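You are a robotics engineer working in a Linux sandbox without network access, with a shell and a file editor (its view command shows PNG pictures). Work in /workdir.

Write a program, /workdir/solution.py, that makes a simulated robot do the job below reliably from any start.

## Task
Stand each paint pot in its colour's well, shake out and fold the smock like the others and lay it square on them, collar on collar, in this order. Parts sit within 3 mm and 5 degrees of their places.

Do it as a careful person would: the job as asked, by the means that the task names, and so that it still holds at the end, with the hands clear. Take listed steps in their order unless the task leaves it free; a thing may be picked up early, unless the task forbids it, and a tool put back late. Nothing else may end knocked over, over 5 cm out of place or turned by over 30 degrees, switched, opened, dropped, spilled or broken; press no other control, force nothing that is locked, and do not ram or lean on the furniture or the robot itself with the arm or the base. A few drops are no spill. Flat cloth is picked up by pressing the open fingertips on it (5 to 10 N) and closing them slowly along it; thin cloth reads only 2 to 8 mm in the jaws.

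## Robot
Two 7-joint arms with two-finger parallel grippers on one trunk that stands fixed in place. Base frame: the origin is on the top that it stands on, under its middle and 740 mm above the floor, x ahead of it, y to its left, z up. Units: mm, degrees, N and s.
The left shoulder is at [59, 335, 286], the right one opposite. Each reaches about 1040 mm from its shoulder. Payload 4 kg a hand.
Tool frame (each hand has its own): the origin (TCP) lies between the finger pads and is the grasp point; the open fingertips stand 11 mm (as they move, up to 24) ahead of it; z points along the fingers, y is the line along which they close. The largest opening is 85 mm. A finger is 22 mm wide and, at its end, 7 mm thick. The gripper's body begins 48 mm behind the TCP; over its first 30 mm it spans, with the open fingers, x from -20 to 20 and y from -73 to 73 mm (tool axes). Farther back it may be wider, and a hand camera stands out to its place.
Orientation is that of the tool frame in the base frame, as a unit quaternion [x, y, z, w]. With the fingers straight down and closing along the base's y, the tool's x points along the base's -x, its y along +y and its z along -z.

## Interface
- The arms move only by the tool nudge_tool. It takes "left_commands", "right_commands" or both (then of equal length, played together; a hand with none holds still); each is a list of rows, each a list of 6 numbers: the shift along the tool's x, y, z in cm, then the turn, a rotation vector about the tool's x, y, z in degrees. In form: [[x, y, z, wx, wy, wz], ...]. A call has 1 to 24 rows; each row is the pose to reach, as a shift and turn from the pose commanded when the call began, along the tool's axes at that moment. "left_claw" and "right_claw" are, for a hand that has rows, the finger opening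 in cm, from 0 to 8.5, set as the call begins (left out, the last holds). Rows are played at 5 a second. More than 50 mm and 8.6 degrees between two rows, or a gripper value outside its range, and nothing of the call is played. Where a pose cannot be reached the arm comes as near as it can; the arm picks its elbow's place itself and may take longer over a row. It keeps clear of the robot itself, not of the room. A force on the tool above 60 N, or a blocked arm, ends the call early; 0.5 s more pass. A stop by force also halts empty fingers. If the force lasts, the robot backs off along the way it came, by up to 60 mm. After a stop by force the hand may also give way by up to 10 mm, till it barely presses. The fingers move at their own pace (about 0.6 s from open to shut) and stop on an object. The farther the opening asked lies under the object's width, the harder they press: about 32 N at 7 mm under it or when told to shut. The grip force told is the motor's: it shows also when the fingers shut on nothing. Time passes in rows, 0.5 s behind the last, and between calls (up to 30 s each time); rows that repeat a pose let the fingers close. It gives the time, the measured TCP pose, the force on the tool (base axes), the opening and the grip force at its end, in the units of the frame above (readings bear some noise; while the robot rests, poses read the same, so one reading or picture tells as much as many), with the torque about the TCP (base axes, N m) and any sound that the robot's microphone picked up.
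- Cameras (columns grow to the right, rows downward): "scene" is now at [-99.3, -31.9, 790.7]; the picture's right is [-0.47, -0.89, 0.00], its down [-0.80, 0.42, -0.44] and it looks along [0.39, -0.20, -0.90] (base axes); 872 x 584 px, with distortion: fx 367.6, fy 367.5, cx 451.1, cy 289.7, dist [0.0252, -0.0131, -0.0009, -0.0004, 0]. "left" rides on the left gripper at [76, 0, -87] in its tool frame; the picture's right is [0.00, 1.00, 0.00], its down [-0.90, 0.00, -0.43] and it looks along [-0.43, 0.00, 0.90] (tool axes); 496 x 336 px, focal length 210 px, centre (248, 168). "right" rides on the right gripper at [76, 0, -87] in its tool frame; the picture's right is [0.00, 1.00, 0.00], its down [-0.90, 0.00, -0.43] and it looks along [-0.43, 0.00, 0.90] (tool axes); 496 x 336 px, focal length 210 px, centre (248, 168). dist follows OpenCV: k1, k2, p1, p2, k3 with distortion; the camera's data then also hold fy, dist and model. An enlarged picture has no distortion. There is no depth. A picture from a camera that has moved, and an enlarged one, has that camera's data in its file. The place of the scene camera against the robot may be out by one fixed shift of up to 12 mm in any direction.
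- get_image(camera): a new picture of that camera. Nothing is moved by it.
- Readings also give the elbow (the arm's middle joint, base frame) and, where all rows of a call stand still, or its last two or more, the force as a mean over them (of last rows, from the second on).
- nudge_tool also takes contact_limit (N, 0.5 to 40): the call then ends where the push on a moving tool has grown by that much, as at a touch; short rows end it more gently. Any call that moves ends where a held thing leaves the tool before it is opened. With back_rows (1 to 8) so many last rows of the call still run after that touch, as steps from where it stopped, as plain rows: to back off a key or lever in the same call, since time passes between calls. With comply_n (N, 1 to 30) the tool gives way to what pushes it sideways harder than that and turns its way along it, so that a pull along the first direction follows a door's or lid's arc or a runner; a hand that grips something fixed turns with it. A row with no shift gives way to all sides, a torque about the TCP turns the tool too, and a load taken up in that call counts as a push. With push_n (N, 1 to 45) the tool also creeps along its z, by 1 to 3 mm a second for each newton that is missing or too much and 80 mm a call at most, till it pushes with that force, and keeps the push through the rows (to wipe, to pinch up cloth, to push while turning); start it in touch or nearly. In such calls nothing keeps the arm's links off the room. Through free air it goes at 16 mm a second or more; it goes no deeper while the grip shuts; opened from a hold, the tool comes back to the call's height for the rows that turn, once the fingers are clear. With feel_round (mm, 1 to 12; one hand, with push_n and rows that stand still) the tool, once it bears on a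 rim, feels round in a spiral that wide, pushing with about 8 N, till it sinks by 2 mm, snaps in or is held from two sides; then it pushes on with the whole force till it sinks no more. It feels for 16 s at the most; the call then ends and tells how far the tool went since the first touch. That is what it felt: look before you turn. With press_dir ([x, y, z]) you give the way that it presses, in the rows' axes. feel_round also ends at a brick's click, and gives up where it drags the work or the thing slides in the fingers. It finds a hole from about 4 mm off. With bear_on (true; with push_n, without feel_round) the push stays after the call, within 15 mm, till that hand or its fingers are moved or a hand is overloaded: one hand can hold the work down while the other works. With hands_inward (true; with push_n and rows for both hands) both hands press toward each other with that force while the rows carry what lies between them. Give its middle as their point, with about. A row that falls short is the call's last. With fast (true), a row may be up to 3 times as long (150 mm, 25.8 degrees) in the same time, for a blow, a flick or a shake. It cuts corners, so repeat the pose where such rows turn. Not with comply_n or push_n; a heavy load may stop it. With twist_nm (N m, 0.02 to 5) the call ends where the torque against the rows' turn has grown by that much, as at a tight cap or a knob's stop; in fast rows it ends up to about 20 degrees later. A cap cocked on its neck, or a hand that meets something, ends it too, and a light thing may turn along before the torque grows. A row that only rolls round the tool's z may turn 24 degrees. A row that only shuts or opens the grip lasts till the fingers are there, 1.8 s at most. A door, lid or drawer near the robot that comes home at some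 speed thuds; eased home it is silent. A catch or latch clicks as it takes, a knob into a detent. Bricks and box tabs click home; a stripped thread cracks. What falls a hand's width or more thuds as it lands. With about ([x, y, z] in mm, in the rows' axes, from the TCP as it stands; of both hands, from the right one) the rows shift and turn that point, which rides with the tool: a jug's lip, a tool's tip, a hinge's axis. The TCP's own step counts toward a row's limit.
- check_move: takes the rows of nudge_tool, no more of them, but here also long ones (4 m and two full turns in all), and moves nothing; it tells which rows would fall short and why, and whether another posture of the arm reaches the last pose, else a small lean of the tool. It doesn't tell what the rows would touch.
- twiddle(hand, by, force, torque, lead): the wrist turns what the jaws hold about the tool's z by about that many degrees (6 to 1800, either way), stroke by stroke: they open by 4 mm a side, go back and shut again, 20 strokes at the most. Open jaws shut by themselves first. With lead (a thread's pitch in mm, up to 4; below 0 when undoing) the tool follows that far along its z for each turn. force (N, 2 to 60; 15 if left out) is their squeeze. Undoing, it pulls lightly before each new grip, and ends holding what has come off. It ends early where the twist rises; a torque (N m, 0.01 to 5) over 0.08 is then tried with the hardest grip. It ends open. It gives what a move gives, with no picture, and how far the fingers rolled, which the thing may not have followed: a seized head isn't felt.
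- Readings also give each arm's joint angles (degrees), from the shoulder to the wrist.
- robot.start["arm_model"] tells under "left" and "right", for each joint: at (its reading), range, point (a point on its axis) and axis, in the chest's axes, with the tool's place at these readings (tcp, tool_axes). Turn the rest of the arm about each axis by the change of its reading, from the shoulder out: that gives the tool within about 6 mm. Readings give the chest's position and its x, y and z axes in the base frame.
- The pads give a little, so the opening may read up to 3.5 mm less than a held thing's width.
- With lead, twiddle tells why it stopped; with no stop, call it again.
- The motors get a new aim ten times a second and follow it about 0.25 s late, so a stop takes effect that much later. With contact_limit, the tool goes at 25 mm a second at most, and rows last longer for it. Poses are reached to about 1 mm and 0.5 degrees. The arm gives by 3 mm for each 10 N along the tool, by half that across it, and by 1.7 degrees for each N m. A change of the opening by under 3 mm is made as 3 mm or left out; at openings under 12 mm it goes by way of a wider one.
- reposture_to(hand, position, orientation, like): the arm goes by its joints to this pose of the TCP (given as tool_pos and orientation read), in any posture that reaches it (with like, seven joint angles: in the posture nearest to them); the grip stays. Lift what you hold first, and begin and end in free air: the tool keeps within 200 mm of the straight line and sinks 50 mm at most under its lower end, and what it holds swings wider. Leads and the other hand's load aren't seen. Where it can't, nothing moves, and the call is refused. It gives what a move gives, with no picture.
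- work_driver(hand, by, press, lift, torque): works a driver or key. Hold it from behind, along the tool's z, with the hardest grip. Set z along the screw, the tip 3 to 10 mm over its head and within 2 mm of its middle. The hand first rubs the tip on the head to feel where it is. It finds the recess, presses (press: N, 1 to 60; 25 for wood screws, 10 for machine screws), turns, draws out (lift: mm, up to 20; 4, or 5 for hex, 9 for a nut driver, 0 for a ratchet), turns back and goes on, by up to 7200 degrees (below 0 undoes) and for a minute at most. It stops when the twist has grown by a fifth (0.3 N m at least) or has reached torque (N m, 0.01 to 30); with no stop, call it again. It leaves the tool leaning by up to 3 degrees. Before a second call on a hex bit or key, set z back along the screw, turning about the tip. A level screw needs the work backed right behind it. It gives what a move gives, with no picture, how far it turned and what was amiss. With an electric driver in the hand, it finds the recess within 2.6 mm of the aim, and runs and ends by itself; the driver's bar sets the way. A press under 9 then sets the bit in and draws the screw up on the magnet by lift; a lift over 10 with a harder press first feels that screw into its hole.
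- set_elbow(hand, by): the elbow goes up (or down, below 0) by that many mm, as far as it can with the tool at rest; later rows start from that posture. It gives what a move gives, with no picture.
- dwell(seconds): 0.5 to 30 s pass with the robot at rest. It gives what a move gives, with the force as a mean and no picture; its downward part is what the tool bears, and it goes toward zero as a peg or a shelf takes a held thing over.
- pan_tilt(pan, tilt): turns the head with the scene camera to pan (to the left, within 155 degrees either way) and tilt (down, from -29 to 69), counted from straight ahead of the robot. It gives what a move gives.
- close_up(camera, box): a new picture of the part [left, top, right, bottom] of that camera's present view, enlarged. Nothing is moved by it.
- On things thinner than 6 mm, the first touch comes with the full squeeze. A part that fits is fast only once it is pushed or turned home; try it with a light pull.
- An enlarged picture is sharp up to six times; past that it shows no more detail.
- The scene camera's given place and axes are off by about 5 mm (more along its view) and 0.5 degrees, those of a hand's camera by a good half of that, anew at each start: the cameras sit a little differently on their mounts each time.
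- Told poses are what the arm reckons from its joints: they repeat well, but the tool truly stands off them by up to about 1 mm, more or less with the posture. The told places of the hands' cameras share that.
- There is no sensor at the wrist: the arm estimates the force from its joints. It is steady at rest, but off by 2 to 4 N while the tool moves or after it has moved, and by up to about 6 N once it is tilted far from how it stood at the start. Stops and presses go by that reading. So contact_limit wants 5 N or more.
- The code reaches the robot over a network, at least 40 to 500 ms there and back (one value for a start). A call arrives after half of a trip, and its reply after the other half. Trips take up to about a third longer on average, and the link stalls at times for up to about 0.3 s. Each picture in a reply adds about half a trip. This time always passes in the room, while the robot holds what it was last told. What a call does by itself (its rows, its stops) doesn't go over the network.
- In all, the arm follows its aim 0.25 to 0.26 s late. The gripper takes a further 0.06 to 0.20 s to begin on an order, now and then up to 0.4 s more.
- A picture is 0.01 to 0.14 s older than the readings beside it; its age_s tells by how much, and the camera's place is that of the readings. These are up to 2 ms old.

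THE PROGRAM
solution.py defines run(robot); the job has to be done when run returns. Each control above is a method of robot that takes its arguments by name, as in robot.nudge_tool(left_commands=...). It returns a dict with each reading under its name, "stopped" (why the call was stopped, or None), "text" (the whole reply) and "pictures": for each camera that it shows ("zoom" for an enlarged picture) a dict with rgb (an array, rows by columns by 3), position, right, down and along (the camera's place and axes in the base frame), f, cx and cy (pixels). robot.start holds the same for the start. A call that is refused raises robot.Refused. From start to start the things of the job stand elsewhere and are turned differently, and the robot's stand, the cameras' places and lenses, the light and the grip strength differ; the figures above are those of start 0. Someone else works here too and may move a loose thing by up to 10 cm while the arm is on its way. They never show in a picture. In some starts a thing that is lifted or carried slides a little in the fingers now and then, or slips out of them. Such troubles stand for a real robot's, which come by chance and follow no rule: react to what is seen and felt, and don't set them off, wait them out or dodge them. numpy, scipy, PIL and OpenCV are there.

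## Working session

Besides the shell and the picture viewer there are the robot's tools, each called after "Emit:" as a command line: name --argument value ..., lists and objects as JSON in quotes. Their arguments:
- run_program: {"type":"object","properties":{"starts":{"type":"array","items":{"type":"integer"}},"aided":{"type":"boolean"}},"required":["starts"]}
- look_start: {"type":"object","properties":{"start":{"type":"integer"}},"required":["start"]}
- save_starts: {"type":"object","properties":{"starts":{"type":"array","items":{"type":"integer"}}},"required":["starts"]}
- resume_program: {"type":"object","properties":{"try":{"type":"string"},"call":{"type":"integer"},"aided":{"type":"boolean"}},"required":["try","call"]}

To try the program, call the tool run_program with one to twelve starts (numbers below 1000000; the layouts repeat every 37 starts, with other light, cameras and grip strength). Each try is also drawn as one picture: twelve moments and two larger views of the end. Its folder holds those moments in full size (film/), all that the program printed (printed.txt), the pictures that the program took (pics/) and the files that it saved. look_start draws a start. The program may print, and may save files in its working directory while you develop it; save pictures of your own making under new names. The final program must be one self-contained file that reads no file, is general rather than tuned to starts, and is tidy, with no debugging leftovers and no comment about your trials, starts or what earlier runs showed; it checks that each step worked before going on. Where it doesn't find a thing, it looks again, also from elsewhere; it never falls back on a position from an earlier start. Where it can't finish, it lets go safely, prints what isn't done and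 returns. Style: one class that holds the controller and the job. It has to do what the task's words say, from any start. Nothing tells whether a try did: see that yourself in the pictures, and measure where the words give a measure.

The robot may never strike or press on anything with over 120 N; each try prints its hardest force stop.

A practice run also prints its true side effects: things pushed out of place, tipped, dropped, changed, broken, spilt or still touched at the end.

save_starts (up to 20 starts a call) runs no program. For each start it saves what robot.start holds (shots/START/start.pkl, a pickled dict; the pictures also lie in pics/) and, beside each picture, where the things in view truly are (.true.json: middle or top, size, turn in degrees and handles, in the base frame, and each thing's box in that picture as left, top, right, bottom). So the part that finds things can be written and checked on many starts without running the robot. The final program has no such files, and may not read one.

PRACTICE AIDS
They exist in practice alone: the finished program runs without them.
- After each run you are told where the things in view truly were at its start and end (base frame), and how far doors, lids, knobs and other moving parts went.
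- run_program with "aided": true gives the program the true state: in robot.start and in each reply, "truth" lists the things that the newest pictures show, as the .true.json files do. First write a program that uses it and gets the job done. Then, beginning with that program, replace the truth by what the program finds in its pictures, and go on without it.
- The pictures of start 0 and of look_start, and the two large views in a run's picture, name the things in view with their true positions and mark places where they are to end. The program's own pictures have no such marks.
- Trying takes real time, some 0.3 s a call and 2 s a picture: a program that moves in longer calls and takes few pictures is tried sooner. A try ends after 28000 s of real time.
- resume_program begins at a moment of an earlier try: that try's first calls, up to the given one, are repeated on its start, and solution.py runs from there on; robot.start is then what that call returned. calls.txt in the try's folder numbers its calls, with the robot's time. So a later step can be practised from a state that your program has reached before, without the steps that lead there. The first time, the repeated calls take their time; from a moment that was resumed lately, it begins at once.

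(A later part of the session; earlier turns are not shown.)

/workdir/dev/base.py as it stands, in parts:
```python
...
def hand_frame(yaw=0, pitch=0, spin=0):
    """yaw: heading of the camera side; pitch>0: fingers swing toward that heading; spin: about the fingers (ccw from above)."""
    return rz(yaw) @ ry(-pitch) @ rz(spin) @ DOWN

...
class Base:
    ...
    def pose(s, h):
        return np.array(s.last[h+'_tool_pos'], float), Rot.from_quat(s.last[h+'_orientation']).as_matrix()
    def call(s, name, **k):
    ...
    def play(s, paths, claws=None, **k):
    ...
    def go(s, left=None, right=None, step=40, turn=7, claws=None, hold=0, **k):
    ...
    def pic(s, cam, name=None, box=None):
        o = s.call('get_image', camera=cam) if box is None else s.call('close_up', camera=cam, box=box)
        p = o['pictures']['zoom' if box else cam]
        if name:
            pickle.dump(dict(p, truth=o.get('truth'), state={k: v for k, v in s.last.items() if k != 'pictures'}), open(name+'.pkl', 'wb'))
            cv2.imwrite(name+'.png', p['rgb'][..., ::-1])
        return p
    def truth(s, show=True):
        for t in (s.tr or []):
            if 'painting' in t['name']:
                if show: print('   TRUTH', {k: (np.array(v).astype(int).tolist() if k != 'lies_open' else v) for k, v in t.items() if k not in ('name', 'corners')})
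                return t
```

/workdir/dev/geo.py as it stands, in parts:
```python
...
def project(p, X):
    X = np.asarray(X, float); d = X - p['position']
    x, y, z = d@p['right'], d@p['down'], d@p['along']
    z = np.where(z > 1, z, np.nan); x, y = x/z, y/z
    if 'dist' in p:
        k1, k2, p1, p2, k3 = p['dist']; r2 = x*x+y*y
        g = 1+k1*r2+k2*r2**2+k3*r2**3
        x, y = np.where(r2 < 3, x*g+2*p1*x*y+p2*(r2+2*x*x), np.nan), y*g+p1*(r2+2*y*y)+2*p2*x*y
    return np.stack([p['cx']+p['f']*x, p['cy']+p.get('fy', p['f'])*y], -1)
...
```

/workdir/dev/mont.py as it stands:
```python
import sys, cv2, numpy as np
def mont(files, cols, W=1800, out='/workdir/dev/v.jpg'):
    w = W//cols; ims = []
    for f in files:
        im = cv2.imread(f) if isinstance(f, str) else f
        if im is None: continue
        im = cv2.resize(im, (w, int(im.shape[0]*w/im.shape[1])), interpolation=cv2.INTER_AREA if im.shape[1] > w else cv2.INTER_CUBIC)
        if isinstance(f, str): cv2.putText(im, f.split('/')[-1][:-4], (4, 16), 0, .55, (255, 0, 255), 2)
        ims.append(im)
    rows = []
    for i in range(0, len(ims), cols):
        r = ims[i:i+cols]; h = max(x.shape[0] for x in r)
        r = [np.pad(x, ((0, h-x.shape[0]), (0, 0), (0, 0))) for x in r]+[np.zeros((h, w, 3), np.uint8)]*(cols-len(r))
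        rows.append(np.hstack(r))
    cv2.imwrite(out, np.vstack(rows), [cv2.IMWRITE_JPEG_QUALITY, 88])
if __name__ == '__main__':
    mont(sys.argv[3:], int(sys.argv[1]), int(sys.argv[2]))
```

View /workdir/dev/v.jpg

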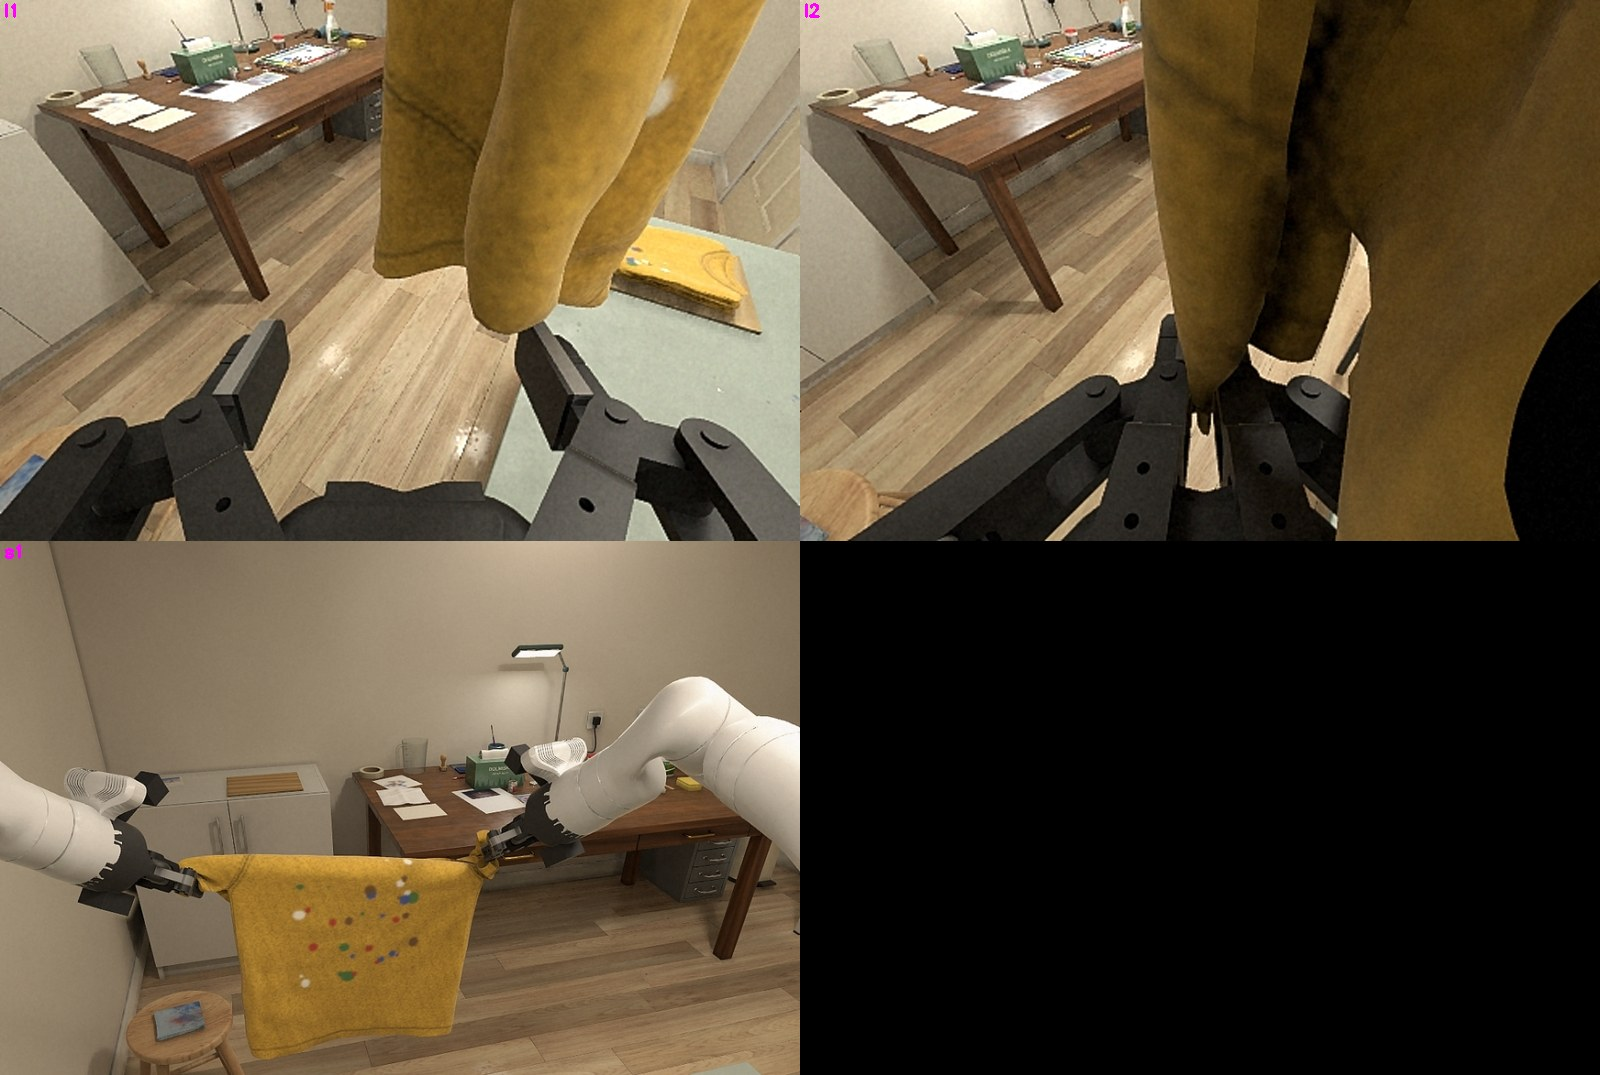

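```bash
cd /workdir; cat > dev/e6.py <<'EOF'
def run(robot):
    b = Base(robot)
    def both(x, z, pitch, yl=-40, yr=20):
        return ([x, -140, z], hand_frame(yl, pitch)), ([x, -540, z], hand_frame(yr, pitch))
    W = [both(560, 400, 50), both(560, 300, 40), both(480, 220, 30), both(380, 120, 20), both(290, 45, 10)]
    b.go(left=[w[0] for w in W], right=[w[1] for w in W])
    b.call('pan_tilt', pan=-35, tilt=55)
    b.pic('scene', 's1', [250, 130, 650, 400]); b.truth()
    b.go(left=(None, None), right=(None, None), claws={'left': 40, 'right': 40})
    b.go(left=[([290, -120, 200], None), ([350, 100, 300], None)], right=[([290, -560, 200], None), ([300, -700, 300], None)])
    b.pic('scene', 's2', [250, 130, 650, 400]); b.truth()
    b.go(left=([380, -250, 420], hand_frame(-60, 35)), claws={'left': 85})
    b.pic('left', 'l1'); b.pic('left', 'l2', [80, 0, 416, 228])
EOF
cat dev/base.py dev/e6.py > solution.py; tail -8 runs/008_start1/calls.txt
```

```text
15 47.6 s reposture_to
16 49.1 s nudge_tool
17 49.3 s get_image
18 51.1 s nudge_tool
19 54.2 s nudge_tool
20 54.4 s get_image
21 57.4 s nudge_tool
22 57.6 s close_up
```

Emit:
resume_program --try "008_start1" --call 21 --aided true

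```text
start 1: the program ran to its end; ended at 72 s after 9 calls; force stops 0; side effects: none; picture: runs/009_start1/film.png
truly, at the start (base frame, mm): paint pot middle [446.0, 179.0, 23.0], turned -34.0 degrees; paint pot middle [496.0, -13.0, 32.0], turned -17.0 degrees; paint pot middle [415.0, -53.0, 32.0], turned 100.0 degrees; paint pot middle [506.0, 94.0, 32.0], turned -109.0 degrees; paint pot middle [385.0, 17.0, 32.0], turned -74.0 degrees; yellow painting smock middle [110.0, -748.0, 32.0], its own corners (two of the hem, then the upper outer ends) [[105.0, -827.0, 1.0], [105.0, -754.0, 1.0], [214.0, -711.0, 1.0], [27.0, -793.0, 1.0]], the middle of its top edge [142.0, -668.0, 5.0], 21% lying open; folded smock middle [384.0, -702.0, 40.0], turned 95.0 degrees; pots board middle [370.0, 15.0, 5.0], turned 90.0 degrees; folded smock middle [371.0, -709.0, 19.0], turned 92.0 degrees; beech pot holder middle [288.0, 15.0, 18.0], turned 90.0 degrees; smock board middle [379.0, -707.0, 5.0], turned 93.0 degrees
truly, at the end (base frame, mm): paint pot middle [446.0, 179.0, 23.0], turned -34.0 degrees; paint pot middle [496.0, -13.0, 32.0], turned -17.0 degrees; paint pot middle [415.0, -53.0, 32.0], turned 100.0 degrees; paint pot middle [506.0, 94.0, 32.0], turned -109.0 degrees; paint pot middle [385.0, 17.0, 32.0], turned -74.0 degrees; yellow painting smock middle [358.0, -358.0, 8.0], its own corners (two of the hem, then the upper outer ends) [[543.0, -198.0, 10.0], [544.0, -520.0, 3.0], [308.0, -556.0, 28.0], [302.0, -125.0, 1.0]], the middle of its top edge [373.0, -360.0, 6.0], 67% lying open; folded smock middle [384.0, -702.0, 40.0], turned 95.0 degrees; folded smock middle [371.0, -709.0, 19.0], turned 92.0 degrees;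 smock board middle [379.0, -707.0, 5.0], turned 93.0 degrees
[1] nudge_tool real=15.8 t=61.9 
      L [291.2, -138.7, 43.9] w=2.9 F=[1.2, 0.2, 0.3] q=[79, 43, 19, 101, -18, 30, -11] el=[122, 48, 592]
      R [290.9, -538.4, 44.3] w=4.4 F=[-0.3, 1.1, 0.6] q=[-62, 30, -14, 135, -13, 12, 83] el=[153, -521, 649]
[2] pan_tilt real=6.3 t=63.4 
[3] close_up real=2.1
   TRUTH {'centre': [363, -359, 15], 'top_z': 71, 'own_corners': [[543, -199, 10], [544, -520, 2], [313, -530, 23], [290, -137, 27]], 'lies_open': 0.61, 'neck': [372, -361, 6]}
[4] nudge_tool real=5.3 t=65.0 
      L [291.6, -138.8, 44.2] w=40.0 F=[0.9, 0.9, 0.2] q=[79, 43, 19, 101, -18, 30, -11] el=[122, 48, 592]
      R [291.1, -538.6, 44.6] w=40.3 F=[-0.6, 0.3, 0.4] q=[-62, 30, -14, 135, -13, 12, 83] el=[154, -520, 649]
[5] nudge_tool real=5.5 t=68.1 
      L [349.1, 100.7, 299.7] w=40.0 F=[-0.1, 1.9, -0.1] q=[70, 2, 34, 107, -2, 61, 4] el=[72, 316, 706]
      R [299.3, -700.7, 298.9] w=40.3 F=[-0.7, 2.6, 0.1] q=[-69, 18, -6, 87, -8, 74, 85] el=[102, -454, 686]
[6] close_up real=1.6
   TRUTH {'centre': [358, -358, 8], 'top_z': 37, 'own_corners': [[543, -198, 10], [544, -520, 3], [308, -556, 28], [302, -125, 1]], 'lies_open': 0.67, 'neck': [373, -360, 6]}
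[7] nudge_tool real=1.3 t=71.3 
      L [380.9, -250.3, 419.5] w=85.3 F=[0.0, 1.5, -1.2] q=[76, 25, 26, 66, -15, 57, 8] el=[108, 158, 667]
[8] get_image real=0.5
[9] close_up real=0.6
```

```bash
cd /workdir; cd runs/009_start1 && python3 ../../dev/mont.py 2 1600 s1.png s2.png l1.png l2.png
```

```text
(no output)
```

View /workdir/dev/v.jpg

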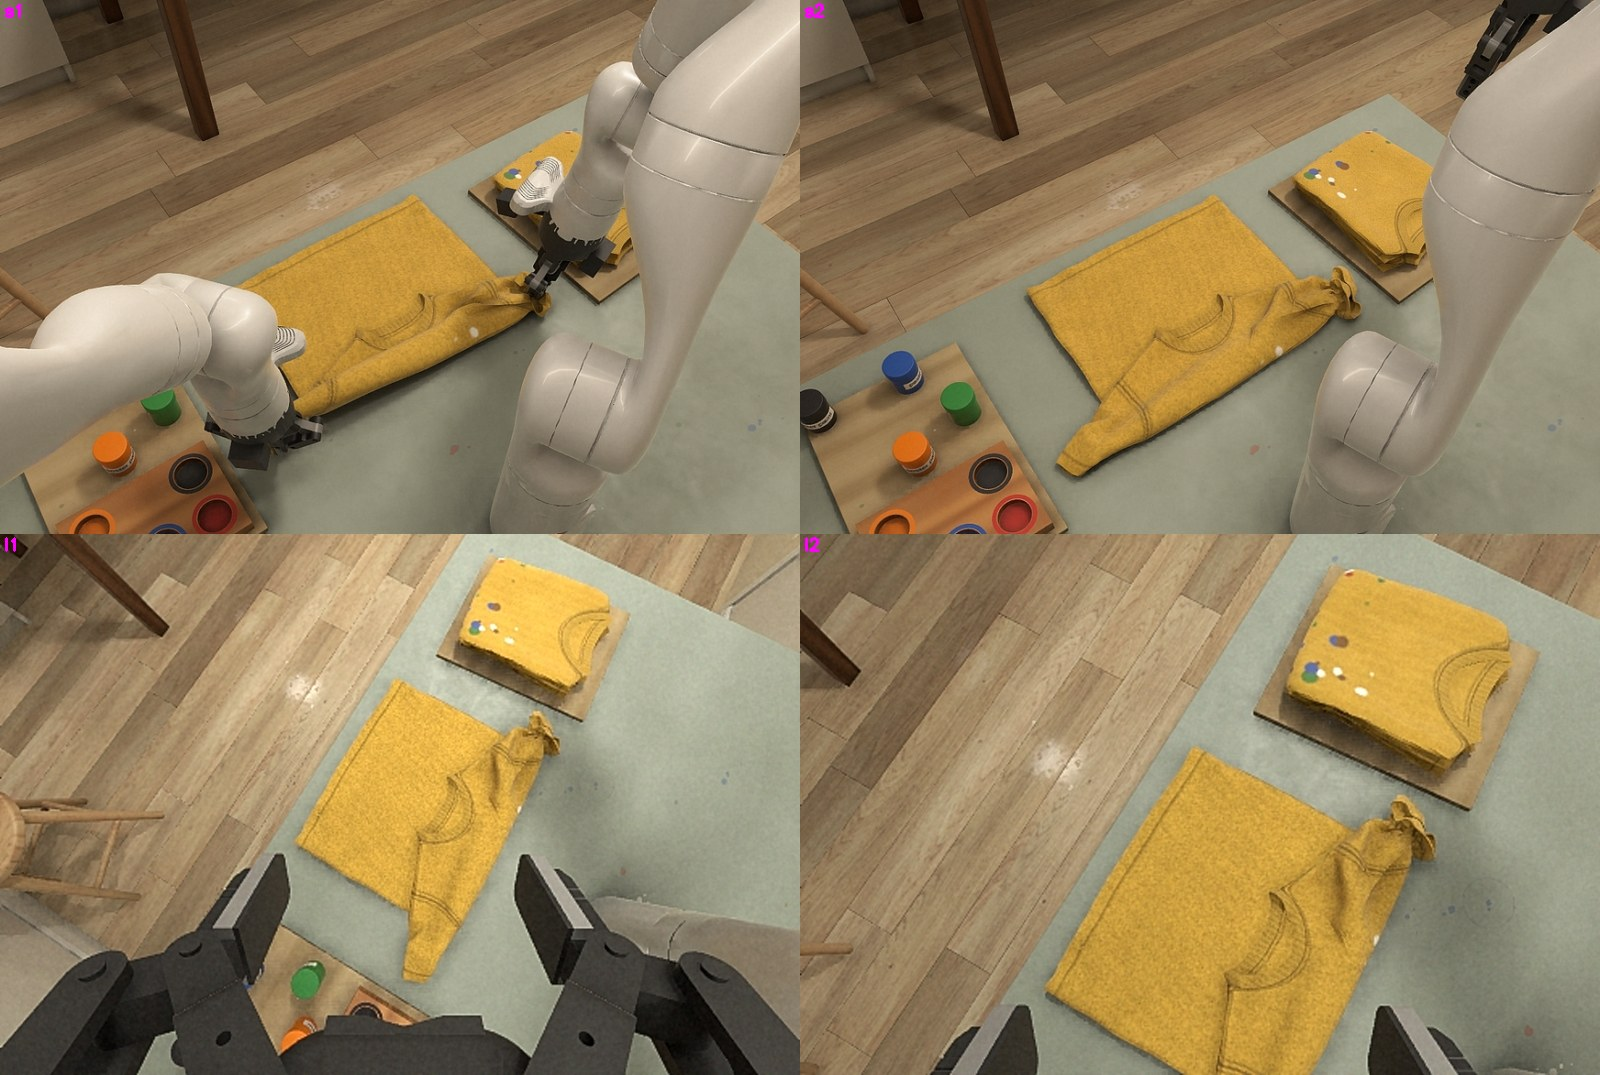

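```bash
cd /workdir; cat >> dev/base.py <<'EOF'
    def frame(s, h, p, yaw, lo=300, hi=690):
        """Closing axis level; least pitch about it that keeps the wrist in reach."""
        sh = np.array([60, 335 if h == 'left' else -335, 286.])
        for t in sorted(range(-80, 81, 2), key=abs):
            R = hand_frame(yaw, t)
            if lo < np.linalg.norm(np.array(p)-R[:, 2]*310-sh) < hi: return R
        return hand_frame(yaw, 0)
    def at(s, h, p, yaw): return (np.array(p, float), s.frame(h, p, yaw))
    def two(s, ways, **k):
        return s.go(left=[s.at('left', w[0], w[1]) for w in ways], right=[s.at('right', w[2], w[3]) for w in ways], **k)
    def pinch2(s, hands, force=7, rows=2):
        a = {h+'_commands': [[0]*6]*rows for h in hands}
        s.call('nudge_tool', push_n=force, **a)
        return s.call('nudge_tool', push_n=force, **a, **{h+'_claw': 0 for h in hands})
EOF
cat > dev/e7.py <<'EOF'
def run(robot):
    b = Base(robot)
    b.go(left=[([380, 0, 300], hand_frame(0)), ([400, 320, 250], hand_frame(0))], right=([150, -700, 200], hand_frame(-30)))
    b.go(left=([400, 320, 35], None), right=([150, -700, 35], None))
    for w in (85, 60, 45, 30, 20, 0):
        b.go(left=([400, 320, 30], None), right=([150, -700, 30], None), claws={'left': w, 'right': w}, hold=3)
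        b.call('nudge_tool', left_commands=[[0]*6]*12, right_commands=[[0]*6]*12, push_n=7)
    b.go(left=([400, 320, 200], None), right=([150, -700, 200], None), claws={'left': 25, 'right': 25})
    b.two([([330, 0, 200], 0, [400, -600, 200], 0), ([296, -142, 100], 0, [528, -216, 100], 0), ([296, -142, 28], 0, [528, -216, 28], 0)])
    b.pinch2(['left', 'right'])
    b.pic('left', 'l1'); b.pic('right', 'r1'); b.truth()
    b.two([([300, -142, 200], 0, [540, -260, 150], -15), ([310, -130, 400], -45, [500, -380, 340], -45), ([330, -130, 520], -90, [330, -450, 450], -90)])
    b.pic('scene', 's1'); b.truth()
EOF
cat dev/base.py dev/e7.py > solution.py; tail -8 runs/009_start1/calls.txt
```

```text
23 63.4 s pan_tilt
24 63.6 s close_up
25 65.0 s nudge_tool
26 68.1 s nudge_tool
27 68.3 s close_up
28 71.3 s nudge_tool
29 71.5 s get_image
30 71.8 s close_up
```

Emit:
resume_program --try "009_start1" --call 28 --aided true

```text
start 1: the program crashed; ended at 71 s after 0 calls; force stops 0; side effects: none; picture: runs/010_start1/film.png
truly, at the start (base frame, mm): paint pot middle [446.0, 179.0, 23.0], turned -34.0 degrees; paint pot middle [496.0, -13.0, 32.0], turned -17.0 degrees; paint pot middle [415.0, -53.0, 32.0], turned 100.0 degrees; paint pot middle [506.0, 94.0, 32.0], turned -109.0 degrees; paint pot middle [385.0, 17.0, 32.0], turned -74.0 degrees; yellow painting smock middle [110.0, -748.0, 32.0], its own corners (two of the hem, then the upper outer ends) [[105.0, -827.0, 1.0], [105.0, -754.0, 1.0], [214.0, -711.0, 1.0], [27.0, -793.0, 1.0]], the middle of its top edge [142.0, -668.0, 5.0], 21% lying open; folded smock middle [384.0, -702.0, 40.0], turned 95.0 degrees; pots board middle [370.0, 15.0, 5.0], turned 90.0 degrees;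 folded smock middle [371.0, -709.0, 19.0], turned 92.0 degrees; beech pot holder middle [288.0, 15.0, 18.0], turned 90.0 degrees; smock board middle [379.0, -707.0, 5.0], turned 93.0 degrees
truly, at the end (base frame, mm): paint pot middle [446.0, 179.0, 23.0], turned -34.0 degrees; paint pot middle [496.0, -13.0, 32.0], turned -17.0 degrees; paint pot middle [415.0, -53.0, 32.0], turned 100.0 degrees; paint pot middle [506.0, 94.0, 32.0], turned -109.0 degrees; paint pot middle [385.0, 17.0, 32.0], turned -74.0 degrees; yellow painting smock middle [358.0, -358.0, 8.0], its own corners (two of the hem, then the upper outer ends) [[543.0, -198.0, 10.0], [544.0, -520.0, 3.0], [308.0, -556.0, 28.0], [302.0, -125.0, 1.0]], the middle of its top edge [373.0, -360.0, 6.0], 67% lying open; folded smock middle [384.0, -702.0, 40.0], turned 95.0 degrees; folded smock middle [371.0, -709.0, 19.0], turned 92.0 degrees; smock board middle [379.0, -707.0, 5.0], turned 93.0 degrees
Traceback (most recent call last):
  File "solution.py", line 131, in run
    b.go(left=[([380, 0, 300], hand_frame(0)), ([400, 320, 250], hand_frame(0))], right=([150, -700, 200], hand_frame(-30)))
    ~~~~^^^^^^^^^^^^^^^^^^^^^^^^^^^^^^^^^^^^^^^^^^^^^^^^^^^^^^^^^^^^^^^^^^^^^^^^^^^^^^^^^^^^^^^^^^^^^^^^^^^^^^^^^^^^^^^^^^^^
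  File "solution.py", line 88, in go
    tg = {h: (np.array(w[j][0], float) if w[j][0] is not None else cur[h][0], w[j][1] if w[j][1] is not None else cur[h][1]) for h, w in ways.items()}
                                          ~^^^
IndexError: list index out of range
```

```bash
cd /workdir; cd runs/010_start1 && cat printed.txt | head -50; python3 ../../dev/mont.py 2 1600 l1.png r1.png s1.png
```

```text
Traceback (most recent call last):
  File "solution.py", line 131, in run
    b.go(left=[([380, 0, 300], hand_frame(0)), ([400, 320, 250], hand_frame(0))], right=([150, -700, 200], hand_frame(-30)))
    ~~~~^^^^^^^^^^^^^^^^^^^^^^^^^^^^^^^^^^^^^^^^^^^^^^^^^^^^^^^^^^^^^^^^^^^^^^^^^^^^^^^^^^^^^^^^^^^^^^^^^^^^^^^^^^^^^^^^^^^^
  File "solution.py", line 88, in go
    tg = {h: (np.array(w[j][0], float) if w[j][0] is not None else cur[h][0], w[j][1] if w[j][1] is not None else cur[h][1]) for h, w in ways.items()}
                                          ~^^^
IndexError: list index out of range[ WARN:0@0.010] global loadsave.cpp:275 findDecoder imread_('l1.png'): can't open/read file: check file path/integrity
[ WARN:0@0.010] global loadsave.cpp:275 findDecoder imread_('r1.png'): can't open/read file: check file path/integrity
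[ WARN:0@0.010] global loadsave.cpp:275 findDecoder imread_('s1.png'): can't open/read file: check file path/integrity
Traceback (most recent call last):
  File "/workdir/runs/010_start1/../../dev/mont.py", line 17, in <module>
    mont(sys.argv[3:], int(sys.argv[1]), int(sys.argv[2]))
    ~~~~^^^^^^^^^^^^^^^^^^^^^^^^^^^^^^^^^^^^^^^^^^^^^^^^^^
  File "/workdir/runs/010_start1/../../dev/mont.py", line 15, in mont
    cv2.imwrite(out, np.vstack(rows), [cv2.IMWRITE_JPEG_QUALITY, 88])
                     ~~~~~~~~~^^^^^^
ValueError: need at least one array to concatenate
```

View /workdir/dev/v.jpg

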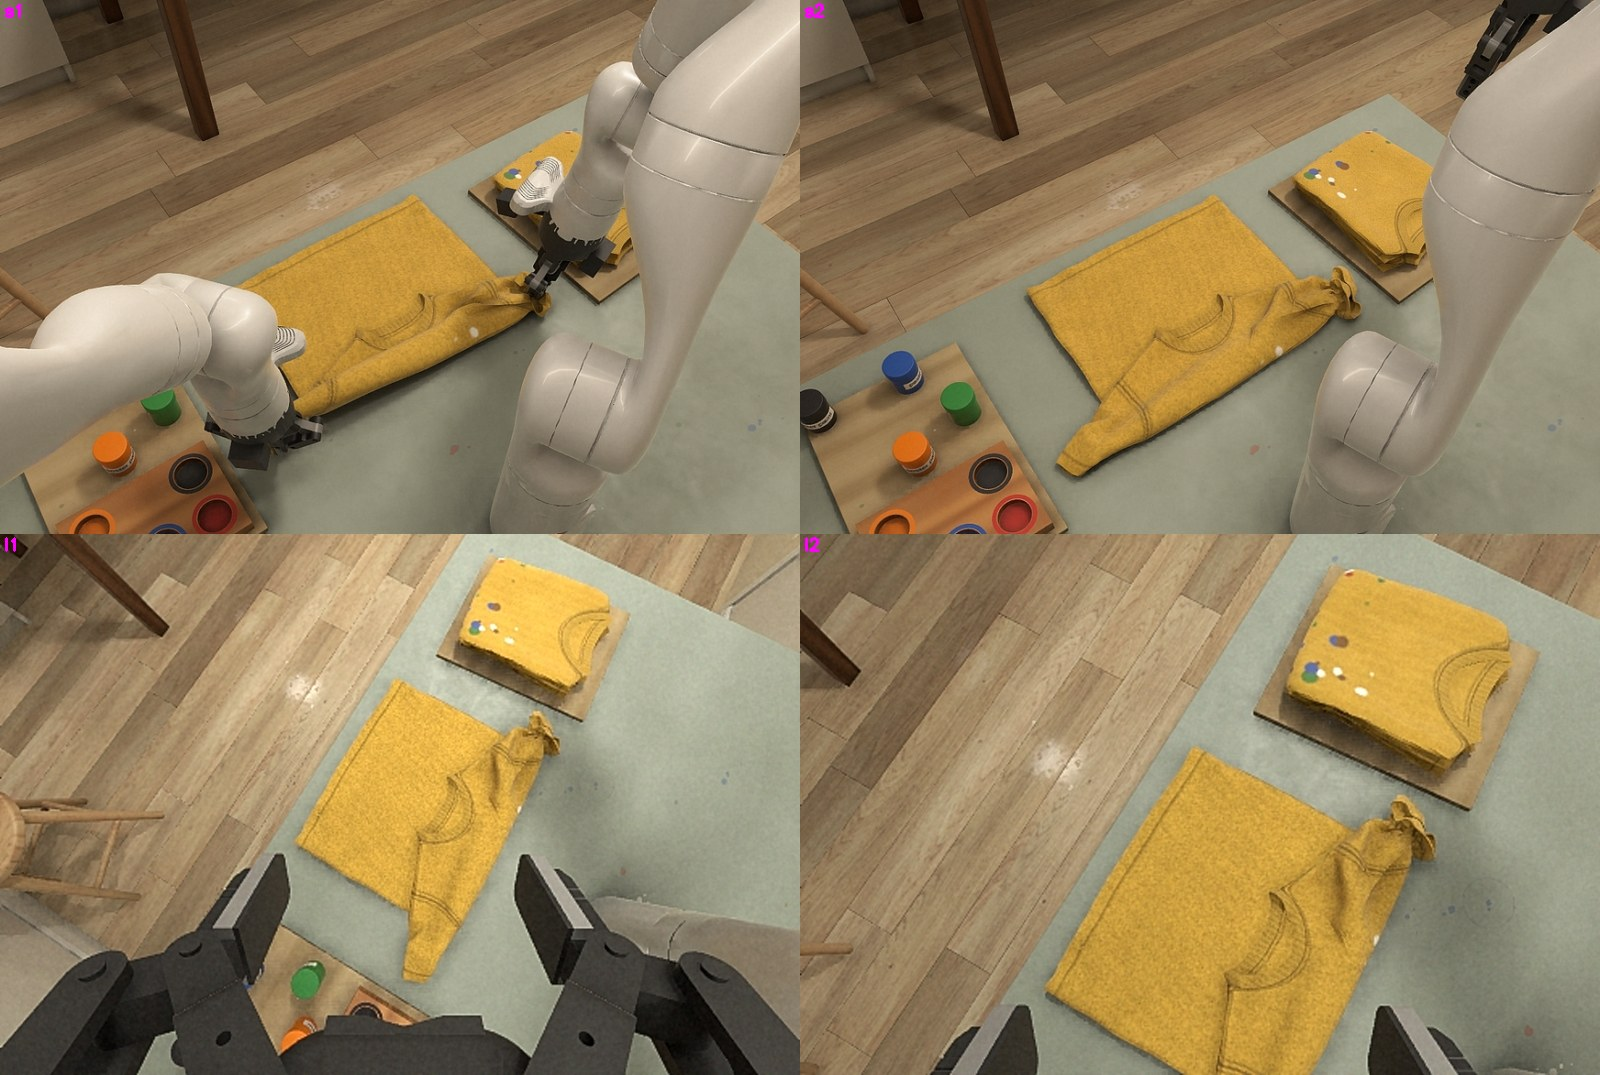

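```bash
cd /workdir; sed -i 's/right=(\[150, -700, 200\], hand_frame(-30)))/right=[([150, -700, 200], hand_frame(-30))]*2)/' dev/e7.py; cat dev/base.py dev/e7.py > solution.py
```

```text
(no output)
```

Emit:
resume_program --try "009_start1" --call 28 --aided true

```text
start 1: the program ran to its end; ended at 122 s after 22 calls; force stops 0; side effects: smock is still touched; picture: runs/011_start1/film.png
truly, at the start (base frame, mm): paint pot middle [446.0, 179.0, 23.0], turned -34.0 degrees; paint pot middle [496.0, -13.0, 32.0], turned -17.0 degrees; paint pot middle [415.0, -53.0, 32.0], turned 100.0 degrees; paint pot middle [506.0, 94.0, 32.0], turned -109.0 degrees; paint pot middle [385.0, 17.0, 32.0], turned -74.0 degrees; yellow painting smock middle [110.0, -748.0, 32.0], its own corners (two of the hem, then the upper outer ends) [[105.0, -827.0, 1.0], [105.0, -754.0, 1.0], [214.0, -711.0, 1.0], [27.0, -793.0, 1.0]], the middle of its top edge [142.0, -668.0, 5.0], 21% lying open; folded smock middle [384.0, -702.0, 40.0], turned 95.0 degrees; pots board middle [370.0, 15.0, 5.0], turned 90.0 degrees; folded smock middle [371.0, -709.0, 19.0], turned 92.0 degrees; beech pot holder middle [288.0, 15.0, 18.0], turned 90.0 degrees; smock board middle [379.0, -707.0, 5.0], turned 93.0 degrees
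truly, at the end (base frame, mm): paint pot middle [446.0, 179.0, 23.0], turned -34.0 degrees; paint pot middle [496.0, -13.0, 32.0], turned -17.0 degrees; paint pot middle [415.0, -53.0, 32.0], turned 100.0 degrees; paint pot middle [506.0, 94.0, 32.0], turned -109.0 degrees; paint pot middle [385.0, 17.0, 32.0], turned -74.0 degrees; yellow painting smock middle [319.0, -427.0, 158.0], its own corners (two of the hem, then the upper outer ends) [[332.0, -461.0, 413.0], [352.0, -470.0, 125.0], [269.0, -512.0, 3.0], [372.0, -451.0, 163.0]], the middle of its top edge [330.0, -366.0, 32.0], 15% lying open
9.1, 27.7] w=19.5 F=[-1.0, 0.7, -0.9] q=[-74, 36, 4, 119, -6, 24, 52] el=[126, -572, 624]
[12] nudge_tool real=1.4 t=101.6 
      L [399.7, 320.0, 24.3] w=19.5 F=[0.2, 0.3, 6.3] q=[21, 37, 27, 128, -42, 24, 40] el=[298, 243, 622]
      R [150.6, -699.6, 24.3] w=19.5 F=[-1.4, 2.0, 7.8] q=[-74, 37, 4, 119, -6, 24, 52] el=[126, -575, 621]
[13] nudge_tool real=1.1 t=103.2 
      L [400.7, 320.1, 27.6] w=0.0 F=[0.8, 1.1, -0.5] q=[22, 36, 28, 127, -41, 25, 40] el=[296, 242, 623]
      R [149.8, -699.7, 27.1] w=0.0 F=[-0.5, 1.1, 0.1] q=[-74, 37, 4, 119, -6, 24, 52] el=[125, -573, 623]
[14] nudge_tool real=1.6 t=106.3 
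      L [400.2, 320.8, 24.1] w=0.0 F=[0.2, 0.6, 6.2] q=[21, 37, 27, 128, -42, 24, 40] el=[299, 244, 621]
      R [149.7, -699.9, 23.9] w=0.0 F=[-0.9, 2.2, 5.6] q=[-74, 37, 4, 119, -6, 24, 52] el=[125, -576, 621]
[15] nudge_tool real=0.8 t=108.0 
      L [400.5, 319.5, 196.9] w=24.7 F=[-0.2, 0.6, -0.3] q=[41, 15, 49, 116, -14, 54, 15] el=[151, 260, 691]
      R [149.6, -699.4, 198.6] w=24.7 F=[-0.8, 1.0, 0.0] q=[-71, 17, 7, 108, -2, 55, 49] el=[94, -447, 689]
[16] nudge_tool real=5.1 t=113.3 
      L [293.9, -142.0, 29.1] w=25.2 F=[-0.1, 1.1, 5.4] q=[80, 50, 29, 90, -31, 48, -39] el=[120, 9, 551]
      R [529.6, -216.4, 28.0] w=24.7 F=[-0.7, 1.9, -0.9] q=[8, 45, -7, 98, 8, 38, -20] el=[353, -292, 586]
[17] nudge_tool real=3.5 t=114.4 
      L [294.0, -141.9, 28.9] w=25.2 F=[-0.7, 1.2, 6.3] q=[80, 50, 29, 90, -31, 48, -39] el=[121, 10, 552]
      R [529.9, -216.3, 26.1] w=25.2 F=[-2.2, 1.0, 6.9] q=[9, 45, -7, 98, 8, 37, -20] el=[353, -290, 585]
[18] nudge_tool real=6.0 t=115.9 
      L [294.1, -142.6, 27.9] w=0.0 F=[-0.2, -0.1, 6.7] q=[81, 50, 29, 90, -31, 48, -39] el=[120, 9, 551]
      R [530.6, -218.2, 26.2] w=2.1 F=[-0.9, -0.9, 7.1] q=[9, 45, -7, 98, 8, 37, -20] el=[353, -290, 585]
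[19] get_image real=1.6
[20] get_image real=1.9
   TRUTH {'centre': [359, -352, 7], 'top_z': 35, 'own_corners': [[547, -216, 1], [544, -514, 2], [310, -551, 25], [303, -126, 1]], 'lies_open': 0.68, 'neck': [373, -353, 6]}
[21] nudge_tool real=16.8 t=121.4 
      L [331.1, -132.7, 516.7] w=0.0 F=[0.1, 0.8, 0.1] q=[60, 22, 17, 45, -22, 98, 39] el=[142, 198, 677]
      R [330.8, -450.7, 446.0] w=2.1 F=[-0.9, 2.2, -0.9] q=[-10, -2, 14, 83, 0, 99, -66] el=[45, -333, 706]
[22] get_image real=2.3
   TRUTH {'centre': [318, -430, 158], 'top_z': 430, 'own_corners': [[332, -461, 413], [344, -473, 125], [269, -512, 4], [359, -463, 164]], 'lies_open': 0.14, 'neck': [330, -372, 31]}
```

```bash
cd /workdir; cd runs/011_start1 && cut -c1-90 printed.txt | head -48; python3 ../../dev/mont.py 3 1600 l1.png r1.png s1.png
```

```text
[1] nudge_tool real=2.2 t=76.0 
      L [401.4, 319.8, 249.6] w=85.3 F=[0.9, 0.6, 1.0] q=[46, 10, 52, 110, -9, 64, 10] el=
      R [150.7, -699.5, 200.1] w=40.3 F=[-0.9, 1.4, -0.1] q=[-70, 17, 8, 108, -3, 56, 50] 
[2] nudge_tool real=1.5 t=78.0 
      L [399.8, 320.9, 35.5] w=85.3 F=[-0.1, 0.4, 0.4] q=[24, 35, 31, 127, -40, 27, 39] el
      R [149.4, -700.8, 35.1] w=40.3 F=[-0.2, 0.4, -1.1] q=[-74, 36, 4, 119, -6, 26, 53] e
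[3] nudge_tool real=0.7 t=79.5 
      L [400.3, 319.4, 30.4] w=85.3 F=[-0.1, 0.4, 0.8] q=[23, 36, 30, 127, -42, 26, 40] el
      R [149.7, -699.4, 30.2] w=84.8 F=[-0.1, 0.2, 0.3] q=[-74, 36, 4, 119, -6, 25, 53] el
[4] nudge_tool real=1.4 t=82.6 
      L [400.3, 319.5, 14.4] w=85.3 F=[1.0, 0.5, 0.9] q=[21, 38, 26, 128, -44, 23, 42] el=
      R [149.7, -699.6, 10.7] w=85.5 F=[-0.5, 2.6, 7.4] q=[-74, 39, 4, 120, -6, 22, 53] el
[5] nudge_tool real=1.2 t=84.2 
      L [400.1, 319.9, 29.7] w=60.1 F=[0.7, 0.7, -1.0] q=[23, 36, 29, 127, -41, 26, 40] el
      R [150.2, -700.0, 27.2] w=60.8 F=[-0.8, 0.4, 0.4] q=[-74, 37, 4, 119, -6, 25, 52] el
[6] nudge_tool real=1.5 t=87.3 
      L [400.4, 319.9, 18.8] w=60.3 F=[-0.7, 0.0, 7.0] q=[21, 38, 27, 128, -43, 24, 42] el
      R [150.2, -700.4, 18.5] w=60.8 F=[-2.3, 2.0, 6.8] q=[-74, 38, 4, 119, -6, 23, 52] el
[7] nudge_tool real=0.7 t=88.8 
      L [399.1, 320.2, 28.2] w=44.7 F=[1.9, 0.6, 0.4] q=[22, 36, 28, 128, -41, 25, 40] el=
      R [150.1, -699.0, 27.6] w=45.5 F=[-0.1, 0.4, -0.7] q=[-74, 36, 4, 119, -6, 24, 52] e
[8] nudge_tool real=1.8 t=91.9 
      L [399.2, 319.7, 22.0] w=44.7 F=[0.7, 0.7, 6.8] q=[21, 37, 27, 128, -42, 24, 41] el=
      R [150.3, -700.1, 21.6] w=46.0 F=[0.4, 1.3, 7.1] q=[-74, 37, 4, 119, -6, 23, 52] el=
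[9] nudge_tool real=0.9 t=93.9 
      L [399.7, 320.7, 27.8] w=29.6 F=[0.4, 1.6, 0.3] q=[22, 36, 28, 128, -41, 25, 40] el=
      R [149.5, -698.5, 27.3] w=29.6 F=[-0.5, 0.4, -0.4] q=[-74, 36, 4, 120, -6, 24, 52] e
[10] nudge_tool real=1.9 t=97.0 
      L [399.6, 320.0, 23.8] w=29.6 F=[0.3, 0.9, 7.5] q=[21, 37, 27, 128, -42, 24, 40] el=
      R [149.2, -699.6, 23.3] w=29.6 F=[-1.8, 0.8, 7.3] q=[-74, 37, 4, 119, -6, 24, 52] el
[11] nudge_tool real=0.7 t=98.5 
      L [399.5, 320.2, 27.9] w=19.5 F=[0.3, 0.7, -0.2] q=[22, 36, 28, 128, -41, 25, 40] el
      R [150.7, -699.1, 27.7] w=19.5 F=[-1.0, 0.7, -0.9] q=[-74, 36, 4, 119, -6, 24, 52] e
[12] nudge_tool real=1.4 t=101.6 
      L [399.7, 320.0, 24.3] w=19.5 F=[0.2, 0.3, 6.3] q=[21, 37, 27, 128, -42, 24, 40] el=
      R [150.6, -699.6, 24.3] w=19.5 F=[-1.4, 2.0, 7.8] q=[-74, 37, 4, 119, -6, 24, 52] el
[13] nudge_tool real=1.1 t=103.2 
      L [400.7, 320.1, 27.6] w=0.0 F=[0.8, 1.1, -0.5] q=[22, 36, 28, 127, -41, 25, 40] el=
      R [149.8, -699.7, 27.1] w=0.0 F=[-0.5, 1.1, 0.1] q=[-74, 37, 4, 119, -6, 24, 52] el=
[14] nudge_tool real=1.6 t=106.3 
      L [400.2, 320.8, 24.1] w=0.0 F=[0.2, 0.6, 6.2] q=[21, 37, 27, 128, -42, 24, 40] el=[
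      R [149.7, -699.9, 23.9] w=0.0 F=[-0.9, 2.2, 5.6] q=[-74, 37, 4, 119, -6, 24, 52] el=
[15] nudge_tool real=0.8 t=108.0 
      L [400.5, 319.5, 196.9] w=24.7 F=[-0.2, 0.6, -0.3] q=[41, 15, 49, 116, -14, 54, 15] 
      R [149.6, -699.4, 198.6] w=24.7 F=[-0.8, 1.0, 0.0] q=[-71, 17, 7, 108, -2, 55, 49] e
[16] nudge_tool real=5.1 t=113.3 
      L [293.9, -142.0, 29.1] w=25.2 F=[-0.1, 1.1, 5.4] q=[80, 50, 29, 90, -31, 48, -39] e
      R [529.6, -216.4, 28.0] w=24.7 F=[-0.7, 1.9, -0.9] q=[8, 45, -7, 98, 8, 38, -20] el=
```

View /workdir/dev/v.jpg

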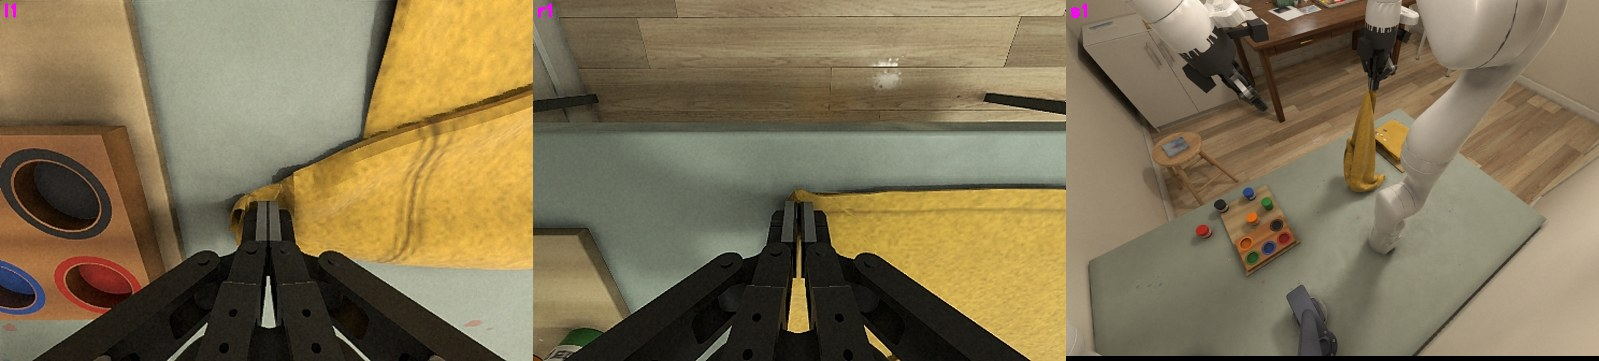

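```bash
cd /workdir; cat > dev/e8.py <<'EOF'
def run(robot):
    b = Base(robot)
    b.go(left=([330, 100, 400], hand_frame(-60, 40)), claws={'left': 85})
    P = np.array([430, -300, 720.]); R = hand_frame(0, 60)
    b.go(right=[([400, -400, 540], hand_frame(-45, 0)), ([420, -340, 600], hand_frame(0, 30)), (P, R)])
    b.call('pan_tilt', pan=-30, tilt=35)
    b.pic('scene', 's1', [300, 100, 600, 400]); b.truth()
    b.play({'right': [(P+[0, 0, dz], R) for dz in (-90, -90, 20, 20, -90, -90, 20, 20, -90, -90, 0, 0)]}, fast=True)
    b.go(left=([330, 40, 280], hand_frame(-70, 80)))
    b.pic('scene', 's2', [300, 100, 600, 400]); b.truth()
    b.pic('left', 'l1'); b.truth()
EOF
cat dev/base.py dev/e8.py > solution.py; tail -3 runs/011_start1/calls.txt
```

```text
48 116.5 s get_image
49 121.4 s nudge_tool
50 121.7 s get_image
```

Emit:
resume_program --try "011_start1" --call 49 --aided true

```text
start 1: the program ran to its end; ended at 137 s after 8 calls; force stops 0; side effects: smock is still touched; picture: runs/012_start1/film.png
truly, at the start (base frame, mm): paint pot middle [446.0, 179.0, 23.0], turned -34.0 degrees; paint pot middle [496.0, -13.0, 32.0], turned -17.0 degrees; paint pot middle [415.0, -53.0, 32.0], turned 100.0 degrees; paint pot middle [506.0, 94.0, 32.0], turned -109.0 degrees; paint pot middle [385.0, 17.0, 32.0], turned -74.0 degrees; yellow painting smock middle [110.0, -748.0, 32.0], its own corners (two of the hem, then the upper outer ends) [[105.0, -827.0, 1.0], [105.0, -754.0, 1.0], [214.0, -711.0, 1.0], [27.0, -793.0, 1.0]], the middle of its top edge [142.0, -668.0, 5.0], 21% lying open; folded smock middle [384.0, -702.0, 40.0], turned 95.0 degrees; pots board middle [370.0, 15.0, 5.0], turned 90.0 degrees; folded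 smock middle [371.0, -709.0, 19.0], turned 92.0 degrees; beech pot holder middle [288.0, 15.0, 18.0], turned 90.0 degrees; smock board middle [379.0, -707.0, 5.0], turned 93.0 degrees
truly, at the end (base frame, mm): paint pot middle [446.0, 179.0, 23.0], turned -34.0 degrees; paint pot middle [496.0, -13.0, 32.0], turned -17.0 degrees; paint pot middle [415.0, -53.0, 32.0], turned 100.0 degrees; paint pot middle [506.0, 94.0, 32.0], turned -109.0 degrees; paint pot middle [385.0, 17.0, 32.0], turned -74.0 degrees; yellow painting smock middle [450.0, -299.0, 424.0], its own corners (two of the hem, then the upper outer ends) [[459.0, -298.0, 709.0], [503.0, -309.0, 410.0], [520.0, -335.0, 220.0], [492.0, -293.0, 432.0]], the middle of its top edge [418.0, -247.0, 292.0], 11% lying open; beech pot holder middle [288.0, 15.0, 18.0], turned 90.0 degrees; pots board middle [370.0, 15.0, 5.0], turned 90.0 degrees
[1] nudge_tool real=5.2 t=123.8 
      L [329.1, 100.7, 401.1] w=85.3 F=[-0.9, 1.4, -0.4] q=[55, -21, 22, 118, -14, 47, 35] el=[-22, 457, 678]
[2] nudge_tool real=12.5 t=128.7 
      R [430.6, -300.4, 720.2] w=2.1 F=[1.3, 0.7, -2.7] q=[-8, -20, -9, 71, -1, 69, -2] el=[-83, -315, 681]
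[3] pan_tilt real=3.3 t=130.1 
[4] close_up real=2.0
   TRUTH {'centre': [451, -298, 425], 'top_z': 717, 'own_corners': [[460, -299, 710], [501, -317, 410], [515, -356, 225], [493, -298, 434]], 'lies_open': 0.11, 'neck': [429, -240, 294]}
[5] nudge_tool real=10.7 t=135.1 
      R [429.5, -300.0, 720.2] w=2.1 F=[0.3, 0.9, -1.5] q=[-8, -20, -8, 72, -2, 68, -1] el=[-87, -316, 680]
[6] nudge_tool real=2.5 t=136.3 stopped in row 3 (left hand): the arm was blocked; the commanded pose is now the measured one
      L [331.8, 88.3, 373.9] w=85.3 F=[-0.2, 2.1, -0.8] q=[63, -23, 31, 128, -22, 33, 46] el=[-9, 479, 673]
[7] close_up real=1.8
   TRUTH {'centre': [450, -300, 424], 'top_z': 717, 'own_corners': [[459, -298, 709], [503, -310, 410], [520, -337, 220], [493, -294, 432]], 'lies_open': 0.11, 'neck': [420, -247, 292]}
[8] get_image real=1.0
   TRUTH {'centre': [450, -300, 424], 'top_z': 717, 'own_corners': [[459, -298, 709], [503, -309, 410], [521, -336, 220], [492, -294, 432]], 'lies_open': 0.11, 'neck': [420, -248, 292]}
```

```bash
cd /workdir; cd runs/012_start1 && python3 ../../dev/mont.py 2 1600 s1.png s2.png l1.png
```

```text
(no output)
```

View /workdir/dev/v.jpg

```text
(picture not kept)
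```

```bash
cd /workdir; python3 - <<'EOF'
import sys; sys.path.insert(0,'dev')
from geo import *
from scipy.spatial.transform import Rotation as Rot
from mont import mont
outs=[]
for f,h in (('runs/008_start1/s1.pkl','left'),('runs/008_start1/s1.pkl','right'),('runs/006_start1/hangz.pkl','left'),('runs/006_start1/hangz.pkl','right')):
    p=pickle.load(open(f,'rb')); s=p['state']
    P=np.array(s[h+'_tool_pos']); R=Rot.from_quat(s[h+'_orientation']).as_matrix()
    # rectify onto the tool's x-z plane
    xs=np.arange(150,-150,-.5); zs=np.arange(-340,40,.5)
    X,Z=np.meshgrid(xs,zs,indexing='ij')
    uv=np.nan_to_num(project(p,P+X[...,None]*R[:,0]+Z[...,None]*R[:,2])).astype(np.float32)
    im=cv2.remap(p['rgb'],uv[...,0],uv[...,1],cv2.INTER_CUBIC)[...,::-1].copy()
    for x in range(-100,101,50): r=int((150-x)*2); cv2.line(im,(0,r),(760,r),(0,255,0),1); cv2.putText(im,str(x),(0,r),0,.5,(0,0,255))
    for z in range(-300,1,50): c=int((z+340)*2); cv2.line(im,(c,0),(c,600),(0,255,0),1); cv2.putText(im,str(z),(c,15),0,.5,(0,0,255))
    d=P-p['position']; print(h,(R.T@d/np.linalg.norm(d)).round(2))
    outs.append(im)
mont(outs,2,1400)
EOF
```

```text
left [ 0.06 -0.66  0.74]
right [0.1  0.65 0.75]
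left [ 0.49 -0.54  0.68]
right [0.13 0.49 0.86]
```

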